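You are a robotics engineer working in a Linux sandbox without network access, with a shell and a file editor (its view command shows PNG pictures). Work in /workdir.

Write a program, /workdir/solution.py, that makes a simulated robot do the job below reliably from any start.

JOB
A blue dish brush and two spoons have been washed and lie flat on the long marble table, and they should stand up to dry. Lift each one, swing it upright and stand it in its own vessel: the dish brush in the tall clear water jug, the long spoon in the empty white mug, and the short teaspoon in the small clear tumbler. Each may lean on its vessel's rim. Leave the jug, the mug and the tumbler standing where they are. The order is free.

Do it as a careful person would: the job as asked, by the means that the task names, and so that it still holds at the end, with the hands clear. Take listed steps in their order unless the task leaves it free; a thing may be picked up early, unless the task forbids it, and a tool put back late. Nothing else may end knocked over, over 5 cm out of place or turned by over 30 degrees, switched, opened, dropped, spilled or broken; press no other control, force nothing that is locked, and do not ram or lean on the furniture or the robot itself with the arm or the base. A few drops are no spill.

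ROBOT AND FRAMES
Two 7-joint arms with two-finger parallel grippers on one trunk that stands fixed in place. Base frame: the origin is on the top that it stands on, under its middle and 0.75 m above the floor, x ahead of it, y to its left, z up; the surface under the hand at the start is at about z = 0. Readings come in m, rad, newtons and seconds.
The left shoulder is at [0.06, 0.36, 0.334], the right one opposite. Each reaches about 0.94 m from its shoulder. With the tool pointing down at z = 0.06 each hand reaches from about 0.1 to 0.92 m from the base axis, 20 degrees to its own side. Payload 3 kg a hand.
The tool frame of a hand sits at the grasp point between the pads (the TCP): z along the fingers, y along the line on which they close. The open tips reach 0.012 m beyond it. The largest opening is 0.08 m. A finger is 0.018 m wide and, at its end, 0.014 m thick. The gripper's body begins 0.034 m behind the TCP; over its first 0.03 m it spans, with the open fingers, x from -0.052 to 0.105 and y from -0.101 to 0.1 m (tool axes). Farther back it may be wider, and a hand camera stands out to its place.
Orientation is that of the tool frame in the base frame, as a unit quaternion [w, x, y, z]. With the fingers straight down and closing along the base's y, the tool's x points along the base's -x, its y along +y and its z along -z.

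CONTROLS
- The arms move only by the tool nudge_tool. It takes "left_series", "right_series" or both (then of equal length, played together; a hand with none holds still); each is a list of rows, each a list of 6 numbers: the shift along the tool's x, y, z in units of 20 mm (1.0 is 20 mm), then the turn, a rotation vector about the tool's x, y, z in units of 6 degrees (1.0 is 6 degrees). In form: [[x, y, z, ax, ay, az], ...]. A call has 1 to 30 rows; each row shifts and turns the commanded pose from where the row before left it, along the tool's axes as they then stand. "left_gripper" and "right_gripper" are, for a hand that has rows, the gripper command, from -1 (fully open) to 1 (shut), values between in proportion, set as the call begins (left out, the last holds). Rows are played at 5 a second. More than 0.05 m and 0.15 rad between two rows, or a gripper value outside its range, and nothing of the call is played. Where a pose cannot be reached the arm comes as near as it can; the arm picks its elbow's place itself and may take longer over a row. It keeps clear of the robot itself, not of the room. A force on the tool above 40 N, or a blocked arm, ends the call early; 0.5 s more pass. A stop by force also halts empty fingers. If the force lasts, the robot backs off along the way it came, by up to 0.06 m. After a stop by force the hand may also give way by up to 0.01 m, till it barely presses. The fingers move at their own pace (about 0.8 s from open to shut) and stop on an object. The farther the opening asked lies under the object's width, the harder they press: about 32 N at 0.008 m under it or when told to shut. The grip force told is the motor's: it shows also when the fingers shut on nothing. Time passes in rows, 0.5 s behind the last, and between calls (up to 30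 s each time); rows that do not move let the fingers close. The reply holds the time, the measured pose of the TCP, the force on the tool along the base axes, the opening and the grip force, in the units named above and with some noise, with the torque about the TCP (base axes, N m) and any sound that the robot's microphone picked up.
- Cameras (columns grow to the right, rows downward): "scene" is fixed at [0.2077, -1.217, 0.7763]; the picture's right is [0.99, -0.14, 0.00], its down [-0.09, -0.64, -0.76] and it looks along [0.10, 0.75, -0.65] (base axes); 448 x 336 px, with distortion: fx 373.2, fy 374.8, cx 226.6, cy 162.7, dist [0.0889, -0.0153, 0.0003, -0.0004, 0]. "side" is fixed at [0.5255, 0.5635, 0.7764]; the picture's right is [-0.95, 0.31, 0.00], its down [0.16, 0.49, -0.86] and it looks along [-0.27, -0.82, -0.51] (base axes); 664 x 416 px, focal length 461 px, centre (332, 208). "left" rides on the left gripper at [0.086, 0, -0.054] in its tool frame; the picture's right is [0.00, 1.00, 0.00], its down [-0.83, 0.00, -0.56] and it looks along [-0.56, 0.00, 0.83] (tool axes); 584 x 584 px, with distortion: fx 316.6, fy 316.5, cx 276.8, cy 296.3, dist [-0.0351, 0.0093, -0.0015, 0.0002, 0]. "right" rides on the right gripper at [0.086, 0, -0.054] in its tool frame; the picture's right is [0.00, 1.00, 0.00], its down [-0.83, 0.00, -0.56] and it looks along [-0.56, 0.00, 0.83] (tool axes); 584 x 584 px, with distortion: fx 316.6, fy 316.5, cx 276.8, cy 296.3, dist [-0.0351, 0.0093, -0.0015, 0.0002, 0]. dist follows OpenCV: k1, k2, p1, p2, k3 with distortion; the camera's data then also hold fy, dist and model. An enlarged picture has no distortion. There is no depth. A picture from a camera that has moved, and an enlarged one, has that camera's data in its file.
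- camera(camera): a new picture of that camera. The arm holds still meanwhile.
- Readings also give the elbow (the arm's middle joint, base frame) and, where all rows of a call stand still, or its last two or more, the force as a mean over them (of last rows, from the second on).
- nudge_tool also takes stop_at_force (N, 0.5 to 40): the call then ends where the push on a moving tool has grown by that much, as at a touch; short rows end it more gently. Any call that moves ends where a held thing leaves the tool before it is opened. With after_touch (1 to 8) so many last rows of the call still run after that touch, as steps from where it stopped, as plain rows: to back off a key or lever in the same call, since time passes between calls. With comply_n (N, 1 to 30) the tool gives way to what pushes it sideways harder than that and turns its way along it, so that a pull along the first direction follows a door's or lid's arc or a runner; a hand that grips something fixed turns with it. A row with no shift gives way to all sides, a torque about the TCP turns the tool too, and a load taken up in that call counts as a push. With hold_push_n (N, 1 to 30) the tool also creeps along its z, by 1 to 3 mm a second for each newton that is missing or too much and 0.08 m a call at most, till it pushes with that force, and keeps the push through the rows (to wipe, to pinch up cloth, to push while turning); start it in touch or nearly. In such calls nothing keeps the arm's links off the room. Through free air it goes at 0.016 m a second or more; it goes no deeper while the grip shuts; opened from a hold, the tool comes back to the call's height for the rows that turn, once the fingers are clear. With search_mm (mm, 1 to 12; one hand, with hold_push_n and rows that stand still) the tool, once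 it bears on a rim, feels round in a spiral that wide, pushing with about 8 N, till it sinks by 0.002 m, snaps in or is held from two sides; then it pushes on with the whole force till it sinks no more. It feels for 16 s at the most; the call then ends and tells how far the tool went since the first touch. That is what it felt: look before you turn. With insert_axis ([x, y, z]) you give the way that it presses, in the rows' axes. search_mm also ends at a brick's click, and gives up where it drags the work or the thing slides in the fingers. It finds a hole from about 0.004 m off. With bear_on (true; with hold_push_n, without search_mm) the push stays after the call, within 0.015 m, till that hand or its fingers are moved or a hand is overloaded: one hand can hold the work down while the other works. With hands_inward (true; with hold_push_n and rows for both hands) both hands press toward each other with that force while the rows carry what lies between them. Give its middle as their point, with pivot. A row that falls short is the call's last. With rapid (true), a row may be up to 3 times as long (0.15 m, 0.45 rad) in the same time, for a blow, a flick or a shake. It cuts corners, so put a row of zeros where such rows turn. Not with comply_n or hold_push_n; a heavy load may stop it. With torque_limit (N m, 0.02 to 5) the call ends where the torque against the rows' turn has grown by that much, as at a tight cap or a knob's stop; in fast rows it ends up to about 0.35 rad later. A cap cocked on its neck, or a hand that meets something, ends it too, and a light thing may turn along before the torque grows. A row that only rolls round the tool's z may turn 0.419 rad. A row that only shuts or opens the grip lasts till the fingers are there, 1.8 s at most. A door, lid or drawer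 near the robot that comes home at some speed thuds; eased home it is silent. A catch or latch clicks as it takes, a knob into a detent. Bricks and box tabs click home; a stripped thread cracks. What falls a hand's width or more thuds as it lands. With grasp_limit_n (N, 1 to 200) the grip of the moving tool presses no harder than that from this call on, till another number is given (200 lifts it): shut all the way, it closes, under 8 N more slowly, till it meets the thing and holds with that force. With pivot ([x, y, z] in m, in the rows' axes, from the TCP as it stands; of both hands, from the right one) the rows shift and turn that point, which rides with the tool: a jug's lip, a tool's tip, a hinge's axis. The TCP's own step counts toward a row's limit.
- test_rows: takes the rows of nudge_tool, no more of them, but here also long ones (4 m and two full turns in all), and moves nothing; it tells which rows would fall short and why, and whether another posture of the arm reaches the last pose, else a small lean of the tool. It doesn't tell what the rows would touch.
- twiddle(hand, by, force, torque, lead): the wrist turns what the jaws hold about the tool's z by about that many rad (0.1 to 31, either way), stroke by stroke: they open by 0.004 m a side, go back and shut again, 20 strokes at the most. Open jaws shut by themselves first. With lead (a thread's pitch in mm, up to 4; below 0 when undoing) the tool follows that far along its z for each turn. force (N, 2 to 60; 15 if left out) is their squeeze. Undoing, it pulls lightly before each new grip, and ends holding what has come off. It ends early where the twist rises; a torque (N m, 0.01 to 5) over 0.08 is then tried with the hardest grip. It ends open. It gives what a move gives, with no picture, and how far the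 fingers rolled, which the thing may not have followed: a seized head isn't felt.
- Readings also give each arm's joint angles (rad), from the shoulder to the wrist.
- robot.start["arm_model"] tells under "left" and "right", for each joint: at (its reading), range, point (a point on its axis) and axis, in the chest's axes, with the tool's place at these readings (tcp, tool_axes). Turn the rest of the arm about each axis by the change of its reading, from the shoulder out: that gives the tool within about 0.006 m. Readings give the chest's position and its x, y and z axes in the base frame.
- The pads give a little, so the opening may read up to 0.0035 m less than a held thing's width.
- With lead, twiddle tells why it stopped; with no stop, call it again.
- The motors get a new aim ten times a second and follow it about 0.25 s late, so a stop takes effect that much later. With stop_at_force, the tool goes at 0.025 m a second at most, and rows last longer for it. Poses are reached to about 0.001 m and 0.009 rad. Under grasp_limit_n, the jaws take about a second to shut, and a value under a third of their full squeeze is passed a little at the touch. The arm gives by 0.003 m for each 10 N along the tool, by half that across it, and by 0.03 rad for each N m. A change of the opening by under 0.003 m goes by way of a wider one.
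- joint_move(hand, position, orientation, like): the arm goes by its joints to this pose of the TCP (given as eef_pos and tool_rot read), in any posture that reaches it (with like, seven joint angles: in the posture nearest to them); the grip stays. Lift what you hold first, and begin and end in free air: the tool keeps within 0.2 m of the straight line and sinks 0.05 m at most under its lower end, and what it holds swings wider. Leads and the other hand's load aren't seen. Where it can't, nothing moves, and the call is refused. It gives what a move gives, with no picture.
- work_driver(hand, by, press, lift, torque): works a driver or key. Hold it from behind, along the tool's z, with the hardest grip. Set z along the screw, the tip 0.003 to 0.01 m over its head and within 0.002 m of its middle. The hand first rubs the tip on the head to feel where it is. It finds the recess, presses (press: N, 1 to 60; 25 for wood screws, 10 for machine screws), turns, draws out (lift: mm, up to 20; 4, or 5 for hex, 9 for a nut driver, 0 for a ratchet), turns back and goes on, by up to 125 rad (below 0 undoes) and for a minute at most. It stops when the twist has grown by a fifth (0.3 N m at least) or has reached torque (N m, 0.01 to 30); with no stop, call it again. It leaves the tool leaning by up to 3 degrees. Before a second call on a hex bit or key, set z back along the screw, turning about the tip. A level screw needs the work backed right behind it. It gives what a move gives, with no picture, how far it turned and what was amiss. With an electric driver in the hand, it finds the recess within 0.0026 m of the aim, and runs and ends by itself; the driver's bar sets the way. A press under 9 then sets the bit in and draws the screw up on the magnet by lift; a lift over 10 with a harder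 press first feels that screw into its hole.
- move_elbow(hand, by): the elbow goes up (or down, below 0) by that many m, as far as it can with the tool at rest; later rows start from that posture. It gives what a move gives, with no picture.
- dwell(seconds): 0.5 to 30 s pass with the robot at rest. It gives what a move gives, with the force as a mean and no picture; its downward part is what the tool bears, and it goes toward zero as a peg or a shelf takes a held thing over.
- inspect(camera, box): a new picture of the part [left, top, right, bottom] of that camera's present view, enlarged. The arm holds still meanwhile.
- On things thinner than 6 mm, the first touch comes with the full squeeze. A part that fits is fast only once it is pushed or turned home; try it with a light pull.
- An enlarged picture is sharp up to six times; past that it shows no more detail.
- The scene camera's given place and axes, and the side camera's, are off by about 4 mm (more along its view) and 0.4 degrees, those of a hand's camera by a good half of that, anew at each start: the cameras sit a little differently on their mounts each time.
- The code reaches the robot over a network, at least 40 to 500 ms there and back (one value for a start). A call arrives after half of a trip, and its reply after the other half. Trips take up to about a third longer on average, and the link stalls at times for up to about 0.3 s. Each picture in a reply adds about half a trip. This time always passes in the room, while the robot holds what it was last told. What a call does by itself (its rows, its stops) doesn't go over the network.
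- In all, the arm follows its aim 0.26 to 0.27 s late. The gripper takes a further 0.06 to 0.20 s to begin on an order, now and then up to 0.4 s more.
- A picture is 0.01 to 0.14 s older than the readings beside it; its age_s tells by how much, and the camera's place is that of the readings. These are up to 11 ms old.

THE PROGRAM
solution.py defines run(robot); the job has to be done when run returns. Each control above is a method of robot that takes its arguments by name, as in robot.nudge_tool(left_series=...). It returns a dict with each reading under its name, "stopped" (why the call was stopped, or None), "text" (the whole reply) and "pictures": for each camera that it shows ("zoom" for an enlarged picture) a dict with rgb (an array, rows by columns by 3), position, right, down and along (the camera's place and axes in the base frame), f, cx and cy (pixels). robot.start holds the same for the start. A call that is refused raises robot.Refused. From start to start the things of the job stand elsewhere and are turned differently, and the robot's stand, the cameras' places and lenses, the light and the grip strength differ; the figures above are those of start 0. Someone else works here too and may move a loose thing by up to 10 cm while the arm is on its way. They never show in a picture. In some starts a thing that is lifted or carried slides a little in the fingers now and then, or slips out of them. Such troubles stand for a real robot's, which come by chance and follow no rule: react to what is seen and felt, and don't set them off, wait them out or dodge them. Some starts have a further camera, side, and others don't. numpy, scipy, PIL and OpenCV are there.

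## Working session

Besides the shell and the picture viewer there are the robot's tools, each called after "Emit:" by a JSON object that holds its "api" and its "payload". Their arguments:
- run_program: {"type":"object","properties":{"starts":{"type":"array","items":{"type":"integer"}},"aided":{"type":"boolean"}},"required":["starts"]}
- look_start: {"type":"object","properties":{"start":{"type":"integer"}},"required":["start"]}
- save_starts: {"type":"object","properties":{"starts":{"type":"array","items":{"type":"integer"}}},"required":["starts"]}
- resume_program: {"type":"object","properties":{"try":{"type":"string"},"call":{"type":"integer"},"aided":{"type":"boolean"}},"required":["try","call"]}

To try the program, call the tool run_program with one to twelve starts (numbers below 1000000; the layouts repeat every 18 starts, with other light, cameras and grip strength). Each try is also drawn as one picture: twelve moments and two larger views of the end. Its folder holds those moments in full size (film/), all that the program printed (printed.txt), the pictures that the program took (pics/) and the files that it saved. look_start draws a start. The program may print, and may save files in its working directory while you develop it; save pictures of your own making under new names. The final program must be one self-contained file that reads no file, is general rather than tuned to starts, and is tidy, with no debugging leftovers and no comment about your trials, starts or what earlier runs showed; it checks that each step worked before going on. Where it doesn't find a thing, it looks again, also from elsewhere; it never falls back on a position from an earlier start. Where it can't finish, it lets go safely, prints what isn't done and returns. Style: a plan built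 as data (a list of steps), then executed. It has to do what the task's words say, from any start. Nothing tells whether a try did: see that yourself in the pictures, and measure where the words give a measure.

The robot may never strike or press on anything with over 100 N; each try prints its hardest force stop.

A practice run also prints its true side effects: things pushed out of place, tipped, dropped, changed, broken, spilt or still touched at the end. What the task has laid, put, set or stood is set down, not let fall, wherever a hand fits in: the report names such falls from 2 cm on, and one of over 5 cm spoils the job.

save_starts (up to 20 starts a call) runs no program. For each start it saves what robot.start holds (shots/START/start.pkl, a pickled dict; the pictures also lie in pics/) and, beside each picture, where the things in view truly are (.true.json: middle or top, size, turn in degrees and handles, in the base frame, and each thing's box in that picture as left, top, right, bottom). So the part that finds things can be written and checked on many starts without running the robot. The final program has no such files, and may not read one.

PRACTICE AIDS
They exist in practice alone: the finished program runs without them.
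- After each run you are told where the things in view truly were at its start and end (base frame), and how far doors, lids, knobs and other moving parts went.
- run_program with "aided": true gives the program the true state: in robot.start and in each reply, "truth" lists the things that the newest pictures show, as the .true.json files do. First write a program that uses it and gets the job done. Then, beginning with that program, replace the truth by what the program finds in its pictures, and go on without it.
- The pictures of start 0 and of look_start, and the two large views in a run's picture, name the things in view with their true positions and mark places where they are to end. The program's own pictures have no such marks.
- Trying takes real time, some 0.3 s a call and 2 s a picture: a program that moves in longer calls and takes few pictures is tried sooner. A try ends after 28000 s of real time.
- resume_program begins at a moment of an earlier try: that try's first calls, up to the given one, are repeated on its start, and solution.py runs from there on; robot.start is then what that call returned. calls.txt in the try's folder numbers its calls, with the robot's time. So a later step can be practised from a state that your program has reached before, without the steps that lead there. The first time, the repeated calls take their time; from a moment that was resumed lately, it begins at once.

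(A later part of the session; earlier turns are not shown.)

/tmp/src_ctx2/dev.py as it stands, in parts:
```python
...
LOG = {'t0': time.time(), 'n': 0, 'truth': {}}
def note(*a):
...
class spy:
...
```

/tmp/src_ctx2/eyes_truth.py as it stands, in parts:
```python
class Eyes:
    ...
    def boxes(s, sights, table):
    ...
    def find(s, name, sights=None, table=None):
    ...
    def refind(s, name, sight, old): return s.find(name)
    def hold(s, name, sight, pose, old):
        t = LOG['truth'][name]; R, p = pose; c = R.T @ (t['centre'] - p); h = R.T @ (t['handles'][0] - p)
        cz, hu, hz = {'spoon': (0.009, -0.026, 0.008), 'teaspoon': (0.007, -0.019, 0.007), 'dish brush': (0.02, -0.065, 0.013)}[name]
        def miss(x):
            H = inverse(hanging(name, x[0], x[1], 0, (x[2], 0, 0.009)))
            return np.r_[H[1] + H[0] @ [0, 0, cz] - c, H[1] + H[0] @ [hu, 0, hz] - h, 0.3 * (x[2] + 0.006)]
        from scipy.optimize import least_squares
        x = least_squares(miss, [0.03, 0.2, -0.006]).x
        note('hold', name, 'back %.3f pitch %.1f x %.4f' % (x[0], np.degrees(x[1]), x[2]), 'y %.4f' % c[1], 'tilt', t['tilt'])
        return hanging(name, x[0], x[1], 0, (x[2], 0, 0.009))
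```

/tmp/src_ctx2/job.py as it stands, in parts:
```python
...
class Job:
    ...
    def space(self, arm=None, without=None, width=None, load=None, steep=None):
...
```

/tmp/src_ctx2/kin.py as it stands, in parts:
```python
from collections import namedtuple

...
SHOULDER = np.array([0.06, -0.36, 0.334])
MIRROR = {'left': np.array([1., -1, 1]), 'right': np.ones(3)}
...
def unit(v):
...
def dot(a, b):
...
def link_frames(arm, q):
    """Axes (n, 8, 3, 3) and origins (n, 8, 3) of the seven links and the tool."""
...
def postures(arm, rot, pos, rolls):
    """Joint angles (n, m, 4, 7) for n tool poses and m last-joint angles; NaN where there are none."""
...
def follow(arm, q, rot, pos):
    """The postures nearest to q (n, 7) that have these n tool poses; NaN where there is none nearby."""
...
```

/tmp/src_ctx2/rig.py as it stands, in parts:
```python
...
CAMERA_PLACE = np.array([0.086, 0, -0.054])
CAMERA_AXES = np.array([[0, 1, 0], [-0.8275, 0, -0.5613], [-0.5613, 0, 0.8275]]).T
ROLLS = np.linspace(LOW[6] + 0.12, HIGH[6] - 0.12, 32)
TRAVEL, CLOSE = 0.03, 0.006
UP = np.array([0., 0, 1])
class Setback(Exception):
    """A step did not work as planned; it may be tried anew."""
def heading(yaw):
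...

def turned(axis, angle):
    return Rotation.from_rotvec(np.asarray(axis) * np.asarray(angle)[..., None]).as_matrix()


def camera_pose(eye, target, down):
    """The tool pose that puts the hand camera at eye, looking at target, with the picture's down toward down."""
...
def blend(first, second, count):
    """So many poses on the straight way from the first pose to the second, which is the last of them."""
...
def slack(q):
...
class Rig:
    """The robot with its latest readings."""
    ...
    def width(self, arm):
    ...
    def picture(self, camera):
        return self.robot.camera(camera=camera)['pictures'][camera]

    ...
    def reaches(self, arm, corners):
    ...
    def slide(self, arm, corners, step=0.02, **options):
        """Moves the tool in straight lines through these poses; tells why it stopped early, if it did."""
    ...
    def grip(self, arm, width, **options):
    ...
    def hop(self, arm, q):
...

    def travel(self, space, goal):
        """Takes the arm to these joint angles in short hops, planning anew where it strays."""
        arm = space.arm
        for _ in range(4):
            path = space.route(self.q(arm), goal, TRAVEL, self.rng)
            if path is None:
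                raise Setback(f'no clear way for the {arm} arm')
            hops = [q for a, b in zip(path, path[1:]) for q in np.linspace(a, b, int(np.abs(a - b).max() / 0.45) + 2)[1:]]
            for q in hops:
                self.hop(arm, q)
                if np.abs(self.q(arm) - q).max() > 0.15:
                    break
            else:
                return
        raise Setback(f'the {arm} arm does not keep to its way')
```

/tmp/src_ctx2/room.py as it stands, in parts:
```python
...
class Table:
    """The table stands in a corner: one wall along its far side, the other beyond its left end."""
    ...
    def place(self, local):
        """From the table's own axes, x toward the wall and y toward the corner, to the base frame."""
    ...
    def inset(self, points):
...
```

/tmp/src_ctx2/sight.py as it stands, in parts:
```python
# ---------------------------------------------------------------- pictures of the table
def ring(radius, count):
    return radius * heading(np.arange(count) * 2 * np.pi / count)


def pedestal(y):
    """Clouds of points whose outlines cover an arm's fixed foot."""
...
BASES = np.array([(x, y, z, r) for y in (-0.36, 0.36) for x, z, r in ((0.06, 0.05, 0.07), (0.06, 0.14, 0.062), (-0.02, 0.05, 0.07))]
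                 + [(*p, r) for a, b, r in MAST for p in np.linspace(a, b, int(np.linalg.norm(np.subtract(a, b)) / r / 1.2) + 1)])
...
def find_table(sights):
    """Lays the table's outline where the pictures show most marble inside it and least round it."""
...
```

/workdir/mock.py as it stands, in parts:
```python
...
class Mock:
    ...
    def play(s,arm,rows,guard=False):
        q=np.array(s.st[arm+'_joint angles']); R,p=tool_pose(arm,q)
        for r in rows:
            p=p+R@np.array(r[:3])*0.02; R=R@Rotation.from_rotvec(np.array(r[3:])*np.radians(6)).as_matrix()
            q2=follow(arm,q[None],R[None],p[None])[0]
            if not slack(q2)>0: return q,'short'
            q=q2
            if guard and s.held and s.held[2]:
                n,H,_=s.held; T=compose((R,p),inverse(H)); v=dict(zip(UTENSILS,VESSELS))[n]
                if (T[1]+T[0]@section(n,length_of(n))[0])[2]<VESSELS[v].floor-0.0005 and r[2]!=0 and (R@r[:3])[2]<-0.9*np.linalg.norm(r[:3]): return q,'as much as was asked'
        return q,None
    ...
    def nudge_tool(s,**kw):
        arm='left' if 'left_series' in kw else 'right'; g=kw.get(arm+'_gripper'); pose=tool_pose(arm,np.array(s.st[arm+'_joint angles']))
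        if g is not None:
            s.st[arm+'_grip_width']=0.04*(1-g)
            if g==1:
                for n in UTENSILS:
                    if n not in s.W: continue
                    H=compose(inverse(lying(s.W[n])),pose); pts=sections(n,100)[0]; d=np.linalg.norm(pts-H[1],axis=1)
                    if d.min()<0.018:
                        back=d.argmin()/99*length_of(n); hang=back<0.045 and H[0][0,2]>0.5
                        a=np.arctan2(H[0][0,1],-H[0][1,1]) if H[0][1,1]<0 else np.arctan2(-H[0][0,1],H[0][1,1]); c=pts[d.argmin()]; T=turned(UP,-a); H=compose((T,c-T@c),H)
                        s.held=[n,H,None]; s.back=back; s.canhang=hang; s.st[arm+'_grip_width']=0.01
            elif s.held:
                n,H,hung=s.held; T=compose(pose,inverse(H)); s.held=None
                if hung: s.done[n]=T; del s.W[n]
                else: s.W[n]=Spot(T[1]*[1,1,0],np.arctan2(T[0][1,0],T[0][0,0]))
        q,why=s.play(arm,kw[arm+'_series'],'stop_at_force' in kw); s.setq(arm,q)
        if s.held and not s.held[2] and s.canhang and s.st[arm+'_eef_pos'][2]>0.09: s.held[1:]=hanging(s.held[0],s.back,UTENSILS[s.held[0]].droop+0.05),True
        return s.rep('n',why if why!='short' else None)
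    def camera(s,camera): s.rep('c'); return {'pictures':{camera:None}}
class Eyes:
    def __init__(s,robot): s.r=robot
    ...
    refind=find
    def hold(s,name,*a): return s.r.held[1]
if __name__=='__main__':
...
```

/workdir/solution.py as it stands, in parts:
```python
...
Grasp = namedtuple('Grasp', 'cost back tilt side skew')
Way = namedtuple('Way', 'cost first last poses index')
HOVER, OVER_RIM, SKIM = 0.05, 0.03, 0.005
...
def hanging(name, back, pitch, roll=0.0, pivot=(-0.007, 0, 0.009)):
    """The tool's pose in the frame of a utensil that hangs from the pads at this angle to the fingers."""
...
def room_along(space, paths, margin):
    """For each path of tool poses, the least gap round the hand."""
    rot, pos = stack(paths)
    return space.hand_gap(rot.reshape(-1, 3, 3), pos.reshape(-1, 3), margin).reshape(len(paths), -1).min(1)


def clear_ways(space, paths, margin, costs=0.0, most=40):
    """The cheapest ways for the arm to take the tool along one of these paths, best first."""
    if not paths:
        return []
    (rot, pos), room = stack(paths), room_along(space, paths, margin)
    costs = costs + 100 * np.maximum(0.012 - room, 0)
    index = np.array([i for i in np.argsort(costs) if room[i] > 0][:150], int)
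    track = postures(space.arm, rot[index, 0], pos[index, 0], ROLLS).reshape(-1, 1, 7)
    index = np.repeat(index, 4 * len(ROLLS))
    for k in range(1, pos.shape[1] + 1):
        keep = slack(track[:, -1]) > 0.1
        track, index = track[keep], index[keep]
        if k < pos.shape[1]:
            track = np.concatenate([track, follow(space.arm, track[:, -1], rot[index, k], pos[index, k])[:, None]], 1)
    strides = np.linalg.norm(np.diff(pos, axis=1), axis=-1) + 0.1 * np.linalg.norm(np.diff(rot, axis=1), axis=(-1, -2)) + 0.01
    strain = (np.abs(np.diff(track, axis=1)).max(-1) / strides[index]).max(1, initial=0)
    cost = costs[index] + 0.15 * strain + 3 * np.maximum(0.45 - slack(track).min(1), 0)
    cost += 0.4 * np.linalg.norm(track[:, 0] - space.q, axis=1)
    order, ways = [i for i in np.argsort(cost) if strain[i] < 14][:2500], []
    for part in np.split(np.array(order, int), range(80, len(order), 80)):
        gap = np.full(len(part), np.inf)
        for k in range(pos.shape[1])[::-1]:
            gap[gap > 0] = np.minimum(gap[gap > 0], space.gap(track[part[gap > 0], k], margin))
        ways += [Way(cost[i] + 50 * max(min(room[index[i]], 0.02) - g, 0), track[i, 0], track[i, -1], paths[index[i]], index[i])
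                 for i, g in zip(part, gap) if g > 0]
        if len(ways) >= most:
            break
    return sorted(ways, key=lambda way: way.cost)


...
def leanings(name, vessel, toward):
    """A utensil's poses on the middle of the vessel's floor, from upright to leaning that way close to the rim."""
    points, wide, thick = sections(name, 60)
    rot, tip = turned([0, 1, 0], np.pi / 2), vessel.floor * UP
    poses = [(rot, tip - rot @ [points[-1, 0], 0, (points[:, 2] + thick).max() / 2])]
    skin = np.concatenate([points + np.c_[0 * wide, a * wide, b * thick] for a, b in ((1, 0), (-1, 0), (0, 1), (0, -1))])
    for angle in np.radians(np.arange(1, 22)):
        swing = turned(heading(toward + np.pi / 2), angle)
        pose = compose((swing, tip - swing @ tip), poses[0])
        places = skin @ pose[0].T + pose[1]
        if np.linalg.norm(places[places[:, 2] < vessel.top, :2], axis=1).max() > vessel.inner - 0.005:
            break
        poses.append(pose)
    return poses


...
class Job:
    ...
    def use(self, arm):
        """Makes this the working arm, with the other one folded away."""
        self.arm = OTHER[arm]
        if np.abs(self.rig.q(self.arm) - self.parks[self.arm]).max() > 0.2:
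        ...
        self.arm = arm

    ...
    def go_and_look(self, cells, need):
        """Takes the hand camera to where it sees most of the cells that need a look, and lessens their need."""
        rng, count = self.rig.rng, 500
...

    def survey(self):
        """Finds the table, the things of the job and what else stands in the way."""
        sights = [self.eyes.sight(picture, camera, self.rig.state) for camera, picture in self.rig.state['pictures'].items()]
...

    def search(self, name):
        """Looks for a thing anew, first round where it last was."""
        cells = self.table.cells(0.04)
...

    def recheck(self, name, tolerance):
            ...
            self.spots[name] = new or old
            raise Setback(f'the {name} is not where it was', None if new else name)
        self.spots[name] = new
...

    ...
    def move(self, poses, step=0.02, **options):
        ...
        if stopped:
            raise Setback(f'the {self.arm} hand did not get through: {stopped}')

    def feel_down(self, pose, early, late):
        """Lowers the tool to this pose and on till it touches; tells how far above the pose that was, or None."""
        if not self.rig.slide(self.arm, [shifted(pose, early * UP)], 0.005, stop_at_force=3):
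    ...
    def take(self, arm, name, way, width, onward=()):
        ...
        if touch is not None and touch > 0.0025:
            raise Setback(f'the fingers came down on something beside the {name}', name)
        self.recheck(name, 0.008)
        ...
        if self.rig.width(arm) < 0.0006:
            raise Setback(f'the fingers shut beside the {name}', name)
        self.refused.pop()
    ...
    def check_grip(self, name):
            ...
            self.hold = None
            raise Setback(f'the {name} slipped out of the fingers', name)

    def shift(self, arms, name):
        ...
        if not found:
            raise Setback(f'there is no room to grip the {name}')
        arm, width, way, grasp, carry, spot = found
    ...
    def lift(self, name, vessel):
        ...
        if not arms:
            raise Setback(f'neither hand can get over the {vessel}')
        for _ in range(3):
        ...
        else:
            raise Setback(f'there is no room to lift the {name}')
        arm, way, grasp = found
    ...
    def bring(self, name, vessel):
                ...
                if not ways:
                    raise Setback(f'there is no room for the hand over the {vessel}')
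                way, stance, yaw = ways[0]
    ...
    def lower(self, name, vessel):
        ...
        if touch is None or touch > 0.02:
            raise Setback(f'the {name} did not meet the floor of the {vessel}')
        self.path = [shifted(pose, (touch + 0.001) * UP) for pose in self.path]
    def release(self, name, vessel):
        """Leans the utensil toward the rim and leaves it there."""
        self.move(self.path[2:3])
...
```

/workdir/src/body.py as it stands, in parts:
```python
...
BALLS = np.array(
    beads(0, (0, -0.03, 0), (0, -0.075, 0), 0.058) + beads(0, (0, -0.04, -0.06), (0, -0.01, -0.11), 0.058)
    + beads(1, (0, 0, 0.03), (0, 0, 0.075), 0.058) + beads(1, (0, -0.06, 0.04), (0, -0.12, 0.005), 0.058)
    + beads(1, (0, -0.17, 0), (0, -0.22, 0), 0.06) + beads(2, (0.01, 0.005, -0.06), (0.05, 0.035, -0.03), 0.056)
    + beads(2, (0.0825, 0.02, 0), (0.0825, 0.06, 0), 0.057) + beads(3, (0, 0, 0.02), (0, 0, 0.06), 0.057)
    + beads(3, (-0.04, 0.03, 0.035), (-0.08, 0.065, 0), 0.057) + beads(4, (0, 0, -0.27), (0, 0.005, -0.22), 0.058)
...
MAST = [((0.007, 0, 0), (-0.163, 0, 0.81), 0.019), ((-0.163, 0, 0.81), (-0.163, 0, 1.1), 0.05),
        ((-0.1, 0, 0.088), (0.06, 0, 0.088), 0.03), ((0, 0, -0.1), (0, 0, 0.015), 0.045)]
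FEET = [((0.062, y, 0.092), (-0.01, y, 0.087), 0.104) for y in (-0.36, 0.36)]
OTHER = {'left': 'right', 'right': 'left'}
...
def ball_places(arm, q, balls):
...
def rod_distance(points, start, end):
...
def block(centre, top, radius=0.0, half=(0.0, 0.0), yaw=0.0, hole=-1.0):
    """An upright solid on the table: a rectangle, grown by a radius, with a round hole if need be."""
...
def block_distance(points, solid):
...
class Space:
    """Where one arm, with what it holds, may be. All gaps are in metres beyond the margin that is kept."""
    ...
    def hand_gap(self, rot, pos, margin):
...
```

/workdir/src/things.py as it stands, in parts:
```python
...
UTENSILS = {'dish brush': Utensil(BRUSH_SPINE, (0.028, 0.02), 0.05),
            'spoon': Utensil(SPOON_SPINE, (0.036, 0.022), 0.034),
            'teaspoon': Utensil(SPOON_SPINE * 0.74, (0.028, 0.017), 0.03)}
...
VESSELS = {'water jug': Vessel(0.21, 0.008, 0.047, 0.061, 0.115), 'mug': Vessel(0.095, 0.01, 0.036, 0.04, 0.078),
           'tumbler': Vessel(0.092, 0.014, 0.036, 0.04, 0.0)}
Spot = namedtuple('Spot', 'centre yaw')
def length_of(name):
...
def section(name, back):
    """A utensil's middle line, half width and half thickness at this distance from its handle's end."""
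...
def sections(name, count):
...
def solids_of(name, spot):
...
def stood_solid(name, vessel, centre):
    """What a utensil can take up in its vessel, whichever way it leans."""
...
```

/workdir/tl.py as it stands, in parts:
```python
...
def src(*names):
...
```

```bash
cd /workdir; cat > src/plan.py <<'E'
# ---------------------------------------------------------------- grasps and placings
# A pose is a rotation matrix and a position; a hold is the tool's pose in a utensil's frame.
# back: from the handle's end; tilt: of the fingers toward the bowl; side: 1 with the camera toward the bowl;
# skew and aside: the turn and the offset that the closing fingers take out.
Grasp = namedtuple('Grasp', 'cost back tilt side skew aside')
# How a utensil sits between the pads: pitch is its angle to the fingers, out its offset toward the camera.
Seat = namedtuple('Seat', 'back pitch out roll')
Way = namedtuple('Way', 'cost first last poses index')
HOVER, OVER_RIM, SKIM = 0.05, 0.03, 0.005
OPENINGS = (0.034, 0.046, 0.062, 0.08)


def compose(first, second):
    return first[0] @ second[0], first[1] + first[0] @ second[1]


def inverse(pose):
    return pose[0].T, -pose[0].T @ pose[1]


def shifted(pose, by):
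    return pose[0], pose[1] + by


def lying(spot):
    return turned(UP, spot.yaw), spot.centre


def grasp_hold(name, grasp):
    """The pads round the handle, or as low as the table lets them."""
    sin, cos = np.sin(grasp.tilt), np.cos(grasp.tilt)
    rot = np.array([[grasp.side * cos, 0, sin], [0, -grasp.side, 0], [grasp.side * sin, 0, -cos]])
    point = section(name, grasp.back)[0]
    above = max(0.012 * cos + 0.009 * abs(sin) - point[2], 0.004)
    return compose((turned(UP, grasp.skew), point), (rot, np.array([0, grasp.aside, above])))


def settled(grasp):
    return grasp._replace(skew=0.0, aside=0.0)


def seat_of(name, grasp):
    rot, pos = inverse(grasp_hold(name, settled(grasp)))
    point, along = pos + rot @ section(name, grasp.back)[0], rot[:, 0]
    onward = (0.009 - point[2]) / along[2]
    return Seat(grasp.back + onward, np.pi / 2 - grasp.tilt, point[0] + onward * along[0], 0.0)


def seat_hold(name, seat):
    sin, cos = np.sin(seat.pitch), np.cos(seat.pitch)
    rot = np.array([[sin, 0, cos], [0, -1, 0], [cos, 0, -sin]]) @ turned([1, 0, 0], seat.roll)
    return inverse((rot, np.array([seat.out, 0, 0.009]) - rot @ section(name, seat.back)[0]))


def load_of(name, seat):
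    """Balls in the tool's frame that fill a held utensil, also if it should swing down between the pads."""
    points, wide, thick = sections(name, 10)
    holds = [seat_hold(name, seat._replace(pitch=share * seat.pitch)) for share in (1, 0.5, 0)]
    return np.vstack([np.c_[(points - pos) @ rot, np.max([wide, thick], 0, initial=0.006)] for rot, pos in holds])


def lifting_grasps(name):
    """Slanting fingers near the handle's end, which leave the hand outside the vessel."""
    return sorted(Grasp(0.6 * rank + abs(45 - tilt) / 6 + abs(skew) / 10, back, np.radians(tilt), 1, np.radians(skew), 0.0)
                  for rank, back in enumerate(UTENSILS[name].grips) for tilt in (45, 50, 39) for skew in (0, -12, 12))


def shifting_grasps(name, opening):
    """Grasps anywhere on a utensil that need this opening, the plain ones cheapest."""
    length, grasps = length_of(name), []
    for share, tilt, side, skew, aside in product((0.04, 0.1, 0.2, 0.3, 0.4, 0.5, 0.6, 0.84, 0.93), (0, 10, 20, 33, 45, 50, 55, -10, -20),
                                                  (1, -1), range(-45, 46, 15), (0, -0.012, 0.012, -0.02, 0.02, -0.028, 0.028)):
        span = (2 * section(name, share * length)[1] + 0.018 * abs(np.sin(np.radians(skew)))) / np.cos(np.radians(skew))
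        need = span + (2 * abs(aside) + 0.009 if aside else 0.02)
        if need <= opening and not any(need <= smaller < opening for smaller in OPENINGS):
            cost = abs(tilt) / 40 + abs(skew) / 15 + 4 * abs(share - 0.47) + (share > 0.8) + 100 * abs(aside) + 2 * bool(aside)
            grasps.append(Grasp(cost, share * length, side * np.radians(tilt), side, np.radians(skew), aside))
    return grasps


def stack(paths):
    return (np.array([[pose[k] for pose in path] for path in paths]) for k in (0, 1))


def room_along(space, paths, margin):
    """For each path of tool poses, the least gap round the hand."""
    rot, pos = stack(paths)
    return space.hand_gap(rot.reshape(-1, 3, 3), pos.reshape(-1, 3), margin).reshape(len(paths), -1).min(1)


def clear_ways(space, paths, margin, costs, start=None, most=40):
    """The cheapest ways for the arm to take the tool along one of these paths, best first."""
    if not paths:
        return []
    (rot, pos), room = stack(paths), room_along(space, paths, margin)
    costs = costs + 100 * np.maximum(0.012 - room, 0)
    index = np.array([i for i in np.argsort(costs) if room[i] > 0][:150], int)
    if start is None:
        track, index = postures(space.arm, rot[index, 0], pos[index, 0], ROLLS).reshape(-1, 1, 7), np.repeat(index, 4 * len(ROLLS))
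    else:
        track = np.tile(start, (len(index), 1, 1))
    for k in range(1, pos.shape[1] + 1):
        keep = slack(track[:, -1]) > 0.1
        track, index = track[keep], index[keep]
        if k < pos.shape[1]:
            track = np.concatenate([track, follow(space.arm, track[:, -1], rot[index, k], pos[index, k])[:, None]], 1)
    strides = np.linalg.norm(np.diff(pos, axis=1), axis=-1) + 0.1 * np.linalg.norm(np.diff(rot, axis=1), axis=(-1, -2)) + 0.01
    strain = (np.abs(np.diff(track, axis=1)).max(-1) / strides[index]).max(1, initial=0)
    cost = costs[index] + 0.15 * strain + 3 * np.maximum(0.45 - slack(track).min(1), 0)
    cost += 0.4 * np.linalg.norm(track[:, 0] - (space.q if start is None else start), axis=1)
    order, ways = [i for i in np.argsort(cost) if strain[i] < 14][:2500], []
    for part in np.split(np.array(order, int), range(80, len(order), 80)):
        gap = np.full(len(part), np.inf)
        for k in range(pos.shape[1])[::-1]:
            gap[gap > 0] = np.minimum(gap[gap > 0], space.gap(track[part[gap > 0], k], margin))
        ways += [Way(cost[i] + 50 * max(min(room[index[i]], 0.02) - g, 0), track[i, 0], track[i, -1], paths[index[i]], index[i])
                 for i, g in zip(part, gap) if g > 0]
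        if len(ways) >= most:
            break
    return sorted(ways, key=lambda way: way.cost)


def descents(space, name, spot, grasps, margin, height):
    """The grasps for which the hand has room, each with a path from this height: straight down if it can be, else slanting."""
    poses = [compose(lying(spot), grasp_hold(name, grasp)) for grasp in grasps]
    roomy = sorted(np.flatnonzero(room_along(space, [[pose] for pose in poses], margin) > 0), key=lambda i: grasps[i].cost)
    found = []
    for i in roomy[:200]:
        point, _, thick = section(name, grasps[i].back)
        drop, facing = (point[2] + thick + 0.002) * UP, np.arctan2(poses[i][0][1, 1], poses[i][0][0, 1])
        hovers = [HOVER * (UP + slant) for slant in (0 * UP, *heading(facing + np.arange(8) * np.pi / 4))]
        paths = [[shifted(poses[i], by) for by in (hover + (height - HOVER) * UP, hover + (height - HOVER) / 2 * UP, hover,
                                                   (hover + drop) / 2, drop, 0)] for hover in hovers]
        room = np.minimum(room_along(space, paths, margin), 0.012)
        found.append((grasps[i], paths[np.argmax(room + 0.002 * (np.arange(len(room)) == 0) * (room > 0))]))
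    return found


def skim_path(start, hold, spot):
    """From a grasp, low over the table to where the utensil lies at this spot, and up from there."""
    end = compose(lying(spot), hold)
    line = [shifted(compose(pose, hold), SKIM * UP) for pose in blend(compose(start, inverse(hold)), lying(spot), 8)]
    return [start, *line, end, shifted(end, 0.6 * HOVER * UP), shifted(end, 1.2 * HOVER * UP)]


def leanings(name, vessel, toward):
    """A utensil's poses on the middle of the vessel's floor, from upright to leaning that way close to the rim."""
    points, wide, thick = sections(name, 60)
    rot, tip = turned([0, 1, 0], np.pi / 2), vessel.floor * UP
    poses = [(rot, tip - rot @ [points[-1, 0], 0, (points[:, 2] + thick).max() / 2])]
    skin = np.concatenate([points + np.c_[0 * wide, a * wide, b * thick] for a, b in ((1, 0), (-1, 0), (0, 1), (0, -1))])
    for angle in np.radians(np.arange(1, 22)):
        swing = turned(heading(toward + np.pi / 2), angle)
        pose = compose((swing, tip - swing @ tip), poses[0])
        places = skin @ pose[0].T + pose[1]
        if np.linalg.norm(places[places[:, 2] < vessel.top, :2], axis=1).max() > vessel.inner - 0.006:
            break
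        poses.append(pose)
    return poses


def stances(name, vessel, centre, bounds):
    """Ways of standing a utensil so that its handle keeps off the walls: its poses going in and when left, with their costs."""
    for toward, cost in ((0, 0), (180, 0), (60, 1), (-60, 1), (120, 1), (-120, 1)):
        poses = leanings(name, vessel, np.radians(toward))
        for yaw in np.radians(np.arange(0, 360, 12)):
            upright, slanting, leaning = (compose((turned(UP, yaw), 0 * UP), poses[k]) for k in (0, int(0.6 * len(poses)), -1))
            end = centre + leaning[1] + leaning[0] @ section(name, 0)[0]
            if np.minimum(end - bounds[0], bounds[1] - end)[:2].min() > 0.05:
                yield (upright, leaning), cost
                yield (slanting, leaning), cost + 1


def placing_path(hold, vessel, stance, centre):
    """From where the camera sees the rim to over it, down to the floor, over to the rim, and back off the handle."""
    going, leaning = (shifted(compose(pose, hold), centre) for pose in stance)
    rise, back = (vessel.top - vessel.floor + OVER_RIM) * UP, 0.06 * -leaning[0][:, 2] + 0.02 * UP
    nod = max(np.arctan2(-going[0][2, 0], -going[0][2, 2]) - np.radians(12), 0)
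    peek = going[0] @ turned([0, 1, 0], -nod), going[1] + rise
    return [peek, *(shifted(going, share * rise) for share in (1, 0.4, 0)), *(shifted(leaning, share * back) for share in (0, 0.5, 1))]


E
sed -i 's/^from collections import namedtuple/from collections import namedtuple\nfrom functools import cache\nfrom itertools import product/' src/kin.py
python3 - <<'E'
from tl import *
G=src('kin','cam','body','rig','things','plan'); globals().update(G)
for n in UTENSILS:
    g=lifting_grasps(n)[0]; s=seat_of(n,g); print(n,s, np.abs(seat_hold(n,s)[1]-grasp_hold(n,g)[1]).max(), np.abs(seat_hold(n,s)[0]-grasp_hold(n,g)[0]).max())
    v=VESSELS['mug']; st=next(stances(n,v,np.zeros(3),(np.full(3,-9),np.full(3,9))))[0]
    for p in placing_path(seat_hold(n,s),v,st,np.zeros(3))[:2]: print(p[0][:,0],p[0][:,2],p[1])
E
```

```text
dish brush Seat(back=np.float64(0.033964393942154655), pitch=np.float64(0.7853981633974483), out=np.float64(-0.0005650731956689603), roll=0.0) 0.0003408225109802574 1.1102230246251565e-16
[ 0.208  0.    -0.978] [-0.978  0.    -0.208] [-0.004  0.     0.345]
[ 0.707  0.    -0.707] [-0.707  0.    -0.707] [-0.004  0.     0.345]
spoon Seat(back=np.float64(0.03802867965644035), pitch=np.float64(0.7853981633974483), out=np.float64(-0.006131013716151662), roll=0.0) 0.0002028679656440411 1.1102230246251565e-16
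[ 0.208  0.    -0.978] [-0.978  0.    -0.208] [0.006 0.    0.278]
[ 0.707  0.    -0.707] [-0.707  0.    -0.707] [0.006 0.    0.278]
teaspoon Seat(back=np.float64(0.02908567965644035), pitch=np.float64(0.7853981633974483), out=np.float64(-0.007464617105469489), roll=0.0) 0.00010856796564403734 1.1102230246251565e-16
[ 0.208  0.    -0.978] [-0.978  0.    -0.208] [0.008 0.    0.237]
[ 0.707  0.    -0.707] [-0.707  0.    -0.707] [0.008 0.    0.237]
```

```bash
cd /workdir; sed -i 's/turned(\[0, 1, 0\], -nod)/turned([0, 1, 0], nod)/' src/plan.py; cat > src/job.py <<'E'
# ---------------------------------------------------------------- the job
FOLDED = np.array([0, -0.7, 0, 2.25, 0, 1.55, 0])
EMPTY = 0.0006
Pick = namedtuple('Pick', 'cost arm opening grasp way')


class Scene:
    """What is known of the things, and the ways that it leaves the arms."""

    def __init__(self, rig):
        self.rig, self.table, self.clutter = rig, None, []
        self.spots, self.stood, self.failed = {}, {}, []
        self.arms, self.parks, self.arm = [], {}, None

    def solids(self, without=None):
        found = [solid for name, spot in self.spots.items() if name != without for solid in solids_of(name, spot)]
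        return found + self.clutter + list(self.stood.values())

    def space(self, arm, without=None, width=None, load=None):
        other = self.rig.q(OTHER[arm]) if arm == self.arm else self.parks[OTHER[arm]]
        return Space(arm, self.rig.q(arm), other, self.table, self.solids(without), width or self.rig.width(arm), load)

    def choose_parks(self):
        """Ranks the arms by their nearness to the work, and finds each a posture out of the way."""
        work = self.table.place([0, -0.25])
        self.arms = sorted(OTHER, key=lambda arm: np.linalg.norm(SHOULDER * MIRROR[arm] - work))
        for self.arm in self.arms:
            q = FOLDED + np.outer(np.linspace(-2.6, 2.6, 27), np.eye(7)[0])
            places = ball_places(self.arm, q, BALLS[BALLS[:, 0] >= 2])[..., :2]
            apart = np.min([np.linalg.norm(places - point[:2], axis=-1) for point in (work, 0 * UP)], (0, 2)) - 0.02 * np.abs(q[:, 0]) + 1
            self.parks[self.arm] = q[np.argmax(np.where(self.space(self.arm).gap(q, TRAVEL) > 0, apart, 0))]

    def picks(self, arm, name, spot, grasps, opening, margin, height, most):
        """Ways for an arm to come down on a utensil with one of these grasps, best first; those that have failed cost more."""
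        space = self.space(arm, name, opening)
        options = descents(space, name, spot, grasps, margin, height) if grasps else []
        costs = [grasp.cost + 10 * np.linalg.norm((path[0][1] - path[-1][1])[:2]) + 4 * sum(same_pose(path[-1], pose) for pose in self.failed)
                 for grasp, path in options]
        return [Pick(way.cost, arm, opening, options[way.index][0], way)
                for way in clear_ways(space, [path for _, path in options], margin, np.array(costs), most=most)]

    def lifting_pick(self, arms, name, spot, margin):
        for arm in arms:
            picks = self.picks(arm, name, spot, lifting_grasps(name), UTENSILS[name].opening, margin, 0.7 * length_of(name) + 0.02, 10)
            if picks and picks[0].cost < 10:
                return picks[0]
        return None

    def placing(self, arm, name, vessel, seat):
        """The best way for an arm to stand a utensil in its vessel, with its stance, or None."""
        centre, hold = self.spots[vessel].centre, seat_hold(name, seat)
        options = list(stances(name, VESSELS[vessel], centre, self.table.bounds))
        paths = [placing_path(hold, VESSELS[vessel], stance, centre) for stance, _ in options]
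        ways = clear_ways(self.space(arm, name, UTENSILS[name].opening), paths, CLOSE, np.array([cost for _, cost in options]))
        return (ways[0], options[ways[0].index][0]) if ways else None

    def able_arms(self, name, vessel):
        return [arm for arm in self.arms if self.placing(arm, name, vessel, seat_of(name, lifting_grasps(name)[0]))]

    def free_spots(self, name):
        """Clear spots to which a utensil could be skimmed, best first, with their costs."""
        here, solids = self.spots[name], self.solids(name)
        moves = np.vstack([0 * UP] + [ring(far, 12) for far in (0.04, 0.08, 0.12, 0.17, 0.23)])
        moves, turns = np.repeat(moves, 13, 0), np.tile(np.radians(np.arange(-150, 151, 25)), len(moves))
        share, along = np.linspace(0, 1, 9)[:, None, None], sections(name, 7)[0][:, :1]
        points = (here.centre + share * moves)[:, :, None] + along * heading(here.yaw + share[..., 0] * turns)[:, :, None]
        clear = np.min([block_distance(points, solid) for solid in solids] + [self.table.inset(points) + 0.01]
                       + [rod_distance(points, *MAST[3][:2]) - MAST[3][2]], (0, 3))
        room = np.min([rod_distance(points[-1] + 0.09 * UP, a, b) - radius for a, b, radius in FEET + MAST[2:]], (0, 2))
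        spots = [Spot(here.centre + move, here.yaw + turn) for move, turn in zip(moves, turns)]
        hold = grasp_hold(name, lifting_grasps(name)[0])
        hand = room_along(self.space(self.arms[0], name, UTENSILS[name].opening),
                          [[shifted(compose(lying(spot), hold), high * UP) for high in (0, 0.07, 0.14)] for spot in spots], CLOSE)
        costs = (8 * np.linalg.norm(moves, axis=1) + 0.7 * np.abs(turns) + 40 * np.clip(0.06 - np.minimum(clear[-1], room + 0.02), 0, 0.1)
                 + 4 * (hand < 0.004) + 100 * np.clip(0.015 - hand, 0, 0.05))
        usable = (clear.min(0) >= np.minimum(clear[0] - 0.002, 0.025)) & (clear[-1] > 0.03)
        return [(spots[i], costs[i]) for i in np.argsort(costs) if usable[i]]

    def shifting(self, arms, name):
        """A pick anywhere on a utensil, and a way to skim it to a spot where one of these arms can lift it, or nearer to one."""
        picks = [pick._replace(cost=pick.cost + 2 * rank) for rank, arm in enumerate(self.arms) for opening in OPENINGS
                 for pick in self.picks(arm, name, self.spots[name], shifting_grasps(name, opening), opening, CLOSE, HOVER, 400)]
        kinds = {}
        for pick in sorted(picks, key=lambda pick: pick.cost):
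            kinds.setdefault((pick.arm, *np.round(pick.way.first / 1.2), round(pick.grasp.tilt * 2), round(pick.grasp.back / 0.04)), pick)
        spots = [(spot, cost) for spot, cost in self.free_spots(name) if not same_pose(lying(spot), lying(self.spots[name]))]
        unliftable = cache(lambda index: self.lifting_pick(arms, name, spots[index][0], 0.014) is None)
        best = np.inf, None
        for pick in list(kinds.values())[:16] if spots else []:
            if pick.cost + spots[0][1] > best[0]:
                break
            hold = grasp_hold(name, settled(pick.grasp))
            paths = [skim_path(pick.way.poses[-1], hold, spot) for spot, _ in spots]
            for way in clear_ways(self.space(pick.arm, name, pick.opening), paths, CLOSE, np.array([cost for _, cost in spots]), pick.way.last)[:6]:
                if pick.cost + way.cost < best[0] and pick.cost + way.cost + 10 * unliftable(way.index) < best[0]:
                    best = pick.cost + way.cost + 10 * unliftable(way.index), (pick, way.poses, spots[way.index][0])
        return best[1]

    def seen_from(self, q, cells):
        """How well the working hand's camera sees each cell of the table in each posture."""
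        axes, origins = link_frames(self.arm, q)
        eye = origins[:, 7] + axes[:, 7] @ CAMERA_PLACE
        ray = cells - eye[:, None]
        local, far = ray @ (axes[:, 7] @ CAMERA_AXES), np.linalg.norm(ray, axis=-1)
        across, down = local[..., 0] / np.maximum(local[..., 2], 1e-3), local[..., 1] / np.maximum(local[..., 2], 1e-3)
        inside = (np.abs(across) < 0.78) & (down > -0.8) & (down < np.where(np.abs(across) < 0.25, 0.55, 0.2))
        arms = [np.c_[ball_places(OTHER[self.arm], self.rig.q(OTHER[self.arm]), BALLS)[0], BALLS[:, 4]], BASES]
        own = BALLS[BALLS[:, 0] <= 4]
        for k, places in enumerate(ball_places(self.arm, q, own)):
            balls = np.vstack(arms + [np.c_[places, own[:, 4]]])
            offset = balls[:, :3] - eye[k]
            along = np.clip(unit(ray[k]) @ offset.T, 0, far[k][:, None])
            inside[k] &= (dot(offset, offset) - 2 * along * (unit(ray[k]) @ offset.T) + along ** 2 > balls[:, 3] ** 2).all(1)
        return inside * np.clip((0.8 - far) / 0.3, 0, 1) * np.clip(4 * (-ray[..., 2] / far - 0.6), 0, 1)

    def lookout(self, space, cells, need):
        """The posture from which the hand camera sees most of the cells that need a look, and how well it sees each."""
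        rng, count = self.rig.rng, 500
        target = cells[rng.choice(len(cells), count, p=need / need.sum())]
        eye = target + np.c_[rng.normal(0, 0.09, (count, 2)), rng.uniform(0.34, 0.5, count)]
        rot, pos = camera_pose(eye, target + np.c_[rng.normal(0, 0.06, (count, 2)), np.zeros(count)], heading(rng.uniform(0, 2 * np.pi, count)))
        q = postures(self.arm, rot, pos, ROLLS).reshape(count, -1, 7)
        effort = np.where(slack(q) > 0.2, np.linalg.norm(q - space.q, axis=-1), np.inf)
        q, effort = q[np.arange(count), effort.argmin(1)], effort.min(1)
        keep = np.argsort(effort)[:min(250, np.isfinite(effort).sum())]
        keep = keep[space.gap(q[keep], TRAVEL) > 0]
        if not len(keep):
            raise Setback('there is no place to look from')
        seen = self.seen_from(q[keep], cells)
        best = np.argmax(seen @ need / (1 + 0.12 * effort[keep]))
        return q[keep[best]], seen[best]


class Job:
    """The steps of the job. Each checks what it did, and raises a Setback if that is not as planned."""

    def __init__(self, robot):
        self.rig, self.eyes = Rig(robot), Eyes(robot)
        self.scene = Scene(self.rig)
        self.held = self.seat = self.pick = self.stance = None
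        self.retreat = []

    # ------------------------------------------------------------ moving
    @property
    def arm(self):
        return self.scene.arm

    def space(self):
        return self.scene.space(self.arm, self.held, load=load_of(self.held, self.seat) if self.held else None)

    def use(self, arm):
        """Makes this the working arm, with the other one folded away."""
        self.scene.arm = OTHER[arm]
        if np.abs(self.rig.q(self.arm) - self.scene.parks[self.arm]).max() > 0.2:
            self.travel(self.scene.parks[self.arm])
        self.scene.arm = arm

    def travel(self, q):
        self.rig.travel(self.space(), q, self.check_grip)

    def move(self, poses, step=0.02, **options):
        stopped = self.rig.slide(self.arm, poses, step, **options)
        self.check_grip()
        if stopped:
            raise Setback(f'the {self.arm} hand did not get through: {stopped}')

    def check_grip(self):
        if self.held and self.rig.width(self.arm) < EMPTY:
            name, self.held = self.held, None
            raise Setback(f'the {name} slipped out of the fingers', name)

    def feel_down(self, pose, early, late):
        """Lowers the tool to this pose and on till it touches; tells how far above the pose that was, or None."""
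        before = np.inf
        for high, step in ((early, 0.005), (-late, 0.0015)):
            while self.rig.slide(self.arm, [shifted(pose, high * UP)], step, stop_at_force=3):
                self.check_grip()
                height = self.rig.pose(self.arm)[1][2] - pose[1][2]
                if abs(height) < 0.0015 or height > before - 0.0015:
                    return height
                before = height
        return None

    def back_off(self):
        poses, self.retreat = self.retreat, []
        if poses:
            self.move(poses, 0.015)

    def let_go(self, opening):
        self.held = None
        self.rig.grip(self.arm, opening)
        self.back_off()

    # ------------------------------------------------------------ looking
    def look(self):
        return self.eyes.sight(self.rig.picture(self.arm), self.arm, self.rig.state)

    def go_and_look(self, cells, need):
        """Takes the hand camera to where it sees most of the cells that need a look, and lessens their need."""
        q, seen = self.scene.lookout(self.space(), cells, need)
        self.travel(q)
        need *= 1 - 0.7 * seen
        return self.look()

    def survey(self):
        """Finds the table, the things of the job and what else stands in the way."""
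        scene = self.scene
        sights = [self.eyes.sight(picture, camera, self.rig.state) for camera, picture in self.rig.state['pictures'].items()]
        scene.table = find_table(sights)
        scene.clutter = [block(scene.table.place([0.18, 0]), 0.24, 0, Table.HALF - [0.18, 0])]
        scene.choose_parks()
        self.use(scene.arms[0])
        cells = scene.table.cells(0.05)
        need = np.interp(scene.table.local(cells)[:, 1], [0.1, 0.35], [1, 0.1])
        for count in range(6):
            sights.append(self.go_and_look(cells, need))
        scene.table = find_table(sights)
        scene.clutter = self.eyes.boxes(sights, scene.table) + [block(scene.table.place([0.16, 0.5]), 0.27, 0, (0.22, 0.22))]
        for name in [*UTENSILS, *VESSELS]:
            scene.spots[name] = self.eyes.find(name, sights, scene.table)

    def search(self, name):
        """Looks for a thing anew, first round where it last was."""
        cells = self.scene.table.cells(0.04)
        last = self.scene.spots[name].centre
        need = 0.01 + np.exp(-np.linalg.norm(cells - last, axis=1) ** 2 / 0.03)
        sights = [self.go_and_look(cells, need) for _ in range(2)]
        self.scene.spots[name] = self.eyes.find(name, sights, self.scene.table)

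    def recheck(self, name, sight, tolerance):
        """A thing has to be where it was; tells the small move from where it was thought to be."""
        old, new = self.scene.spots[name], self.eyes.refind(name, sight, self.scene.spots[name])
        self.scene.spots[name] = new or old
        if new is None or np.linalg.norm(new.centre - old.centre) > tolerance or (name in UTENSILS and np.cos(new.yaw - old.yaw) < 0.985):
            raise Setback(f'the {name} is not where it was', name)
        return compose(lying(new), inverse(lying(old))) if name in UTENSILS else new.centre - old.centre

    def measure_seat(self, sight):
        seat = self.eyes.seat(self.held, sight, self.rig.pose(self.arm), self.seat)
        if seat is None:
            raise Setback(f'the {self.held} is not seen in the hand')
        self.seat = seat

    # ------------------------------------------------------------ handling
    def take(self, name, pick, onward=()):
        """Goes down to a lying utensil and grips it; tells the poses of the way down."""
        poses = pick.way.poses
        self.use(pick.arm)
        self.rig.grip(self.arm, pick.opening)
        self.scene.failed.append(poses[-1])
        self.travel(pick.way.first)
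        if not self.rig.reaches(self.arm, [*poses, *onward]):
            raise Setback(f'the {self.arm} hand cannot reach the {name} that way')
        self.retreat = poses[:1]
        self.move(poses[1:3])
        change = self.recheck(name, self.look(), 0.015)
        poses = [compose(change, pose) for pose in poses]
        self.retreat = poses[-2::-1]
        self.move(poses[2:5], 0.005, stop_at_force=4)
        rot, pos = poses[-1]
        on_table = pos[2] - 0.012 * abs(rot[2, 2]) - 0.009 * abs(rot[2, 0]) < 0.001
        touch = self.feel_down(poses[-1], 0.004, 0.003 * on_table)
        if touch is not None and touch > 0.0025:
            raise Setback(f'the fingers came down on something beside the {name}', name)
        self.recheck(name, self.look(), 0.008)
        self.rig.grip(self.arm, 0)
        note('width', self.rig.width(self.arm), touch)
        if self.rig.width(self.arm) < EMPTY:
            raise Setback(f'the fingers shut beside the {name}', name)
        self.scene.failed.pop()
        return poses

    def shift(self, arms, name):
        found = self.scene.shifting(arms, name)
        if not found:
            raise Setback(f'there is no room to grip the {name}')
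        pick, path, spot = found
        note('shift', pick.arm, name, pick.grasp, spot, pick.cost)
        self.take(name, pick, path[1:-3:2])
        self.retreat = [shifted(self.rig.aim[self.arm], HOVER * UP)]
        self.move([shifted(self.rig.aim[self.arm], SKIM * UP), *path[1:-2]], 0.012)
        self.scene.spots[name], self.retreat = spot, path[-2:]
        self.let_go(pick.opening)
        self.recheck(name, self.look(), 0.03)

    def make_room(self, name, vessel):
        """Finds a way to grip a utensil near its handle's end, shifting it first to where there is one."""
        arms = self.scene.able_arms(name, vessel)
        if not arms:
            raise Setback(f'neither hand can get over the {vessel}')
        for _ in range(3):
            self.pick = self.scene.lifting_pick(arms, name, self.scene.spots[name], CLOSE)
            if self.pick:
                return
            self.shift(arms, name)
        raise Setback(f'there is no room to lift the {name}')

    def lift(self, name, vessel):
        note('lift', self.pick.arm, name, self.pick.grasp, self.pick.cost)
        self.take(name, self.pick)
        self.held, self.seat = name, seat_of(name, self.pick.grasp)
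        self.back_off()
        self.measure_seat(self.look())

    def path(self, vessel):
        return placing_path(seat_hold(self.held, self.seat), VESSELS[vessel], self.stance, self.scene.spots[vessel].centre)

    def bring(self, name, vessel):
        """Carries the held utensil to above its vessel, and makes sure of both."""
        for _ in range(4):
            found = self.scene.placing(self.arm, name, vessel, self.seat)
            if not found:
                raise Setback(f'there is no room for the hand over the {vessel}')
            way, self.stance = found
            note('place', way.cost, way.first)
            self.travel(way.first)
            sight = self.look()
            self.measure_seat(sight)
            self.recheck(vessel, sight, 0.15)
            path, space = self.path(vessel), self.scene.space(self.arm, name, UTENSILS[name].opening)
            near = np.linalg.norm(path[0][1] - way.poses[0][1]) < 0.03
            if near and clear_ways(space, [[self.rig.aim[self.arm], *path[1:]]], CLOSE / 2, np.zeros(1), space.q) and self.rig.reaches(self.arm, path[1:]):
                return
        raise Setback(f'the {name} cannot be brought in line with the {vessel}')

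    def lower(self, name, vessel):
        """Swings the held utensil upright and lets it down onto the vessel's floor."""
        _, over, inside, floor, *_ = self.path(vessel)
        self.move([over])
        self.retreat = [over]
        if self.feel_down(inside, 0, 0) is not None:
            raise Setback(f'the {name} met something at the rim of the {vessel}')
        self.recheck(vessel, self.look(), 0.01)
        touch = self.feel_down(floor, 0.01, 0.015)
        note('floor', touch)
        self.check_grip()
        if touch is None:
            raise Setback(f'the {name} did not meet the floor of the {vessel}')
        self.seat = self.seat._replace(back=self.seat.back - touch - 0.001)

    def release(self, name, vessel):
        """Leans the utensil toward the rim and leaves it there."""
        *_, floor, leaning, half, clear = self.path(vessel)
        self.move([floor])
        self.rig.slide(self.arm, [leaning], 0.005, stop_at_force=3)
        self.retreat = [half, clear]
        del self.scene.spots[name]
        self.scene.stood[name] = stood_solid(name, VESSELS[vessel], self.scene.spots[vessel].centre)
        self.let_go(UTENSILS[name].opening)
        self.look()

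    def put_down(self):
        """Lays the held utensil on a free part of the table."""
        name = self.held
        spots = (spot for spot, _ in self.scene.free_spots(name)[:40])
        pick, spot = next(((pick, spot) for spot in spots for pick in [self.scene.lifting_pick([self.arm], name, spot, CLOSE)] if pick), (None, None))
        if not pick:
            raise Setback(f'there is no room to put the {name} down')
        self.travel(pick.way.first)
        reach, slope = length_of(name) - self.seat.back, max(np.pi / 2 - pick.grasp.tilt - self.seat.pitch, 0)
        arc = [reach * (np.sin(angle) * UP + (1 - np.cos(angle)) * heading(spot.yaw + pick.grasp.skew)) for angle in np.linspace(slope, 0, 5)]
        self.rig.slide(self.arm, [shifted(pick.way.poses[-1], by + 0.002 * UP) for by in [arc[0] + 0.03 * UP, *arc]], 0.005, stop_at_force=8)
        self.scene.spots[name], self.retreat = spot, pick.way.poses[-2::-1]
        self.let_go(pick.opening)

    def recover(self, name, lost):
        """Gets the hand clear after a setback, and looks for what was not where it should be."""
        if self.held:
            self.back_off()
        else:
            self.let_go(max(self.rig.width(self.arm), UTENSILS[name].opening))
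        if lost:
            self.search(lost)


E
cat > src/main.py <<'E'
PLAN = [(name, vessel, (Job.make_room, Job.lift, Job.bring, Job.lower, Job.release))
        for name, vessel in (('teaspoon', 'tumbler'), ('spoon', 'mug'), ('dish brush', 'water jug'))]


def run(robot):
    job = Job(spy(robot))
    job.survey()
    pending = [(*task, 5) for task in PLAN]
    while pending:
        name, vessel, steps, tries = pending.pop(0)
        try:
            for step in steps[2 * bool(job.held):]:
                note('--', step.__name__, name); LOG['task'] = name
                step(job, name, vessel)
        except Setback as setback:
            print('setback:', setback.args[0])
            job.recover(name, (*setback.args, None)[1])
            if job.held and tries % 2 == 0:
                job.put_down()
                job.search(name)
            if tries > 1:
                pending.insert(0 if job.held else len(pending), (name, vessel, steps, tries - 1))
            else:
                print('NOT DONE', name)
E
python3 - <<'E'
def sub(f,a,b,cnt=1):
    s=open(f).read(); assert a in s,(f,a); open(f,'w').write(s.replace(a,b,cnt))
sub('src/plan.py','''def lying(spot):''','''def same_pose(first, second):
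    return np.linalg.norm(first[1] - second[1]) + 0.04 * np.linalg.norm(first[0] - second[0]) < 0.008


def lying(spot):''')
sub('src/rig.py','''    def travel(self, space, goal):
        """Takes the arm to these joint angles in short hops, planning anew where it strays."""''','''    def travel(self, space, goal, check):
        """Takes the arm to these joint angles in short hops, with a check after each, planning anew where it strays."""''')
sub('src/rig.py','''                self.hop(arm, q)
                if np''','''                self.hop(arm, q)
                check()
                if np''')
sub('src/sight.py','''def ring(radius, count):
    return radius * heading(np.arange(count) * 2 * np.pi / count)


''','')
sub('src/rig.py','''def turned(axis''','''def ring(radius, count):
    return radius * heading(np.arange(count) * 2 * np.pi / count)


def turned(axis''')
s=open('src/eyes_truth.py').read(); i=s.index('    def hold(')
s=s[:i]+'''    def seat(s, name, sight, pose, old):
        t = LOG['truth'][name]; R, p = pose; c = R.T @ (t['centre'] - p); h = R.T @ (t['handles'][0] - p)
        cz, hu, hz = {'spoon': (0.009, -0.026, 0.008), 'teaspoon': (0.007, -0.019, 0.007), 'dish brush': (0.02, -0.065, 0.013)}[name]
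        def miss(x):
            H = inverse(seat_hold(name, Seat(*x, 0)))
            return np.r_[H[1] + H[0] @ [0, 0, cz] - c, H[1] + H[0] @ [hu, 0, hz] - h, 0.3 * (x[2] - old.out)]
        from scipy.optimize import least_squares
        x = least_squares(miss, old[:3]).x
        note('seat', name, 'back %.3f pitch %.1f x %.4f' % (x[0], np.degrees(x[1]), x[2]), 'y %.4f' % c[1], 'tilt', t['tilt'])
        return Seat(*x, 0.0)
'''
open('src/eyes_truth.py','w').write(s)
sub('mock.py',"if s.held and not s.held[2] and s.canhang and s.st[arm+'_eef_pos'][2]>0.09: s.held[1:]=hanging(s.held[0],s.back,UTENSILS[s.held[0]].droop+0.05),True",
"""if s.held and not s.held[2] and s.canhang and s.st[arm+'_eef_pos'][2]>0.09:
            s.seat=seat_of(s.held[0],Grasp(0,s.back,np.arcsin(s.held[1][0][0,2]),1,0,0))
            if os.environ.get('PIV'): s.seat=s.seat._replace(pitch=0.15)
            s.held[1:]=seat_hold(s.held[0],s.seat),True""")
sub('mock.py',"    def hold(s,name,*a): return s.r.held[1]","    def seat(s,name,*a): return s.r.seat")
sub('mock.py',"if d.min()<0.018:","if d.min()<0.034:")
sub('mock.py',"H=compose((T,c-T@c),H)","H=compose((T,c-T@c),H); H=(H[0],H[1]*[1,0,1])")
sub('mock.py',"(R@r[:3])[2]<-0.9*np.linalg.norm(r[:3]): return q,","(R@r[:3])[2]<-0.9*np.linalg.norm(r[:3]): return q0,")
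sub('mock.py',"            q=q2\n","            q0,q=q,q2\n")
E
timeout 500 python3 mock.py -v 0 2>&1 | cut -c1-200
```

```text
[0 1s] -- make_room teaspoon
[0 20s] shift left teaspoon (0.12, 0.07, 0.0, 1.0, 0.0, 0.0) Spot(centre=array([ 0.202, -0.172,  0.   ]), yaw=np.float64(-0.41887902047863906)) 3.2657
[0 20s] width 0.01 None
[0 20s] -- lift teaspoon
[0 20s] lift right teaspoon (2.2, 0.028, 0.681, 1.0, -0.209, 0.0) 5.4003
[0 21s] width 0.01 None
[0 21s] -- bring teaspoon
[0 21s] place 1.9592 [-1.967  1.089  1.869  2.582 -0.865  1.383 -1.935]
[0 22s] -- lower teaspoon
[0 22s] floor -0.0003
[0 22s] -- release teaspoon
[0 22s] -- make_room spoon
[0 43s] shift right spoon (0.53, 0.076, -0.175, 1.0, 0.0, 0.0) Spot(centre=array([ 0.242, -0.015,  0.   ]), yaw=np.float64(1.0297442586766543)) 2.2049
[0 43s] width 0.01 None
[0 43s] -- lift spoon
[0 43s] lift right spoon (2.2, 0.036, 0.681, 1.0, -0.209, 0.0) 5.5274
[0 44s] width 0.01 None
[0 44s] -- bring spoon
[0 44s] place 3.8377 [ 1.396 -0.539 -1.58   2.207 -0.52   0.846 -0.52 ]
[0 45s] -- lower spoon
[0 45s] floor -0.0003
[0 45s] -- release spoon
[0 45s] -- make_room dish brush
setback: neither hand can get over the water jug
[0 45s] -- make_room dish brush
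setback: neither hand can get over the water jug
[0 45s] -- make_room dish brush
setback: neither hand can get over the water jug
[0 46s] -- make_room dish brush
setback: neither hand can get over the water jug
[0 46s] -- make_room dish brush
setback: neither hand can get over the water jug
NOT DONE dish brush
0 done 2 {'j': 61, 'c': 24, 'n': 55} 46s  [] 
```

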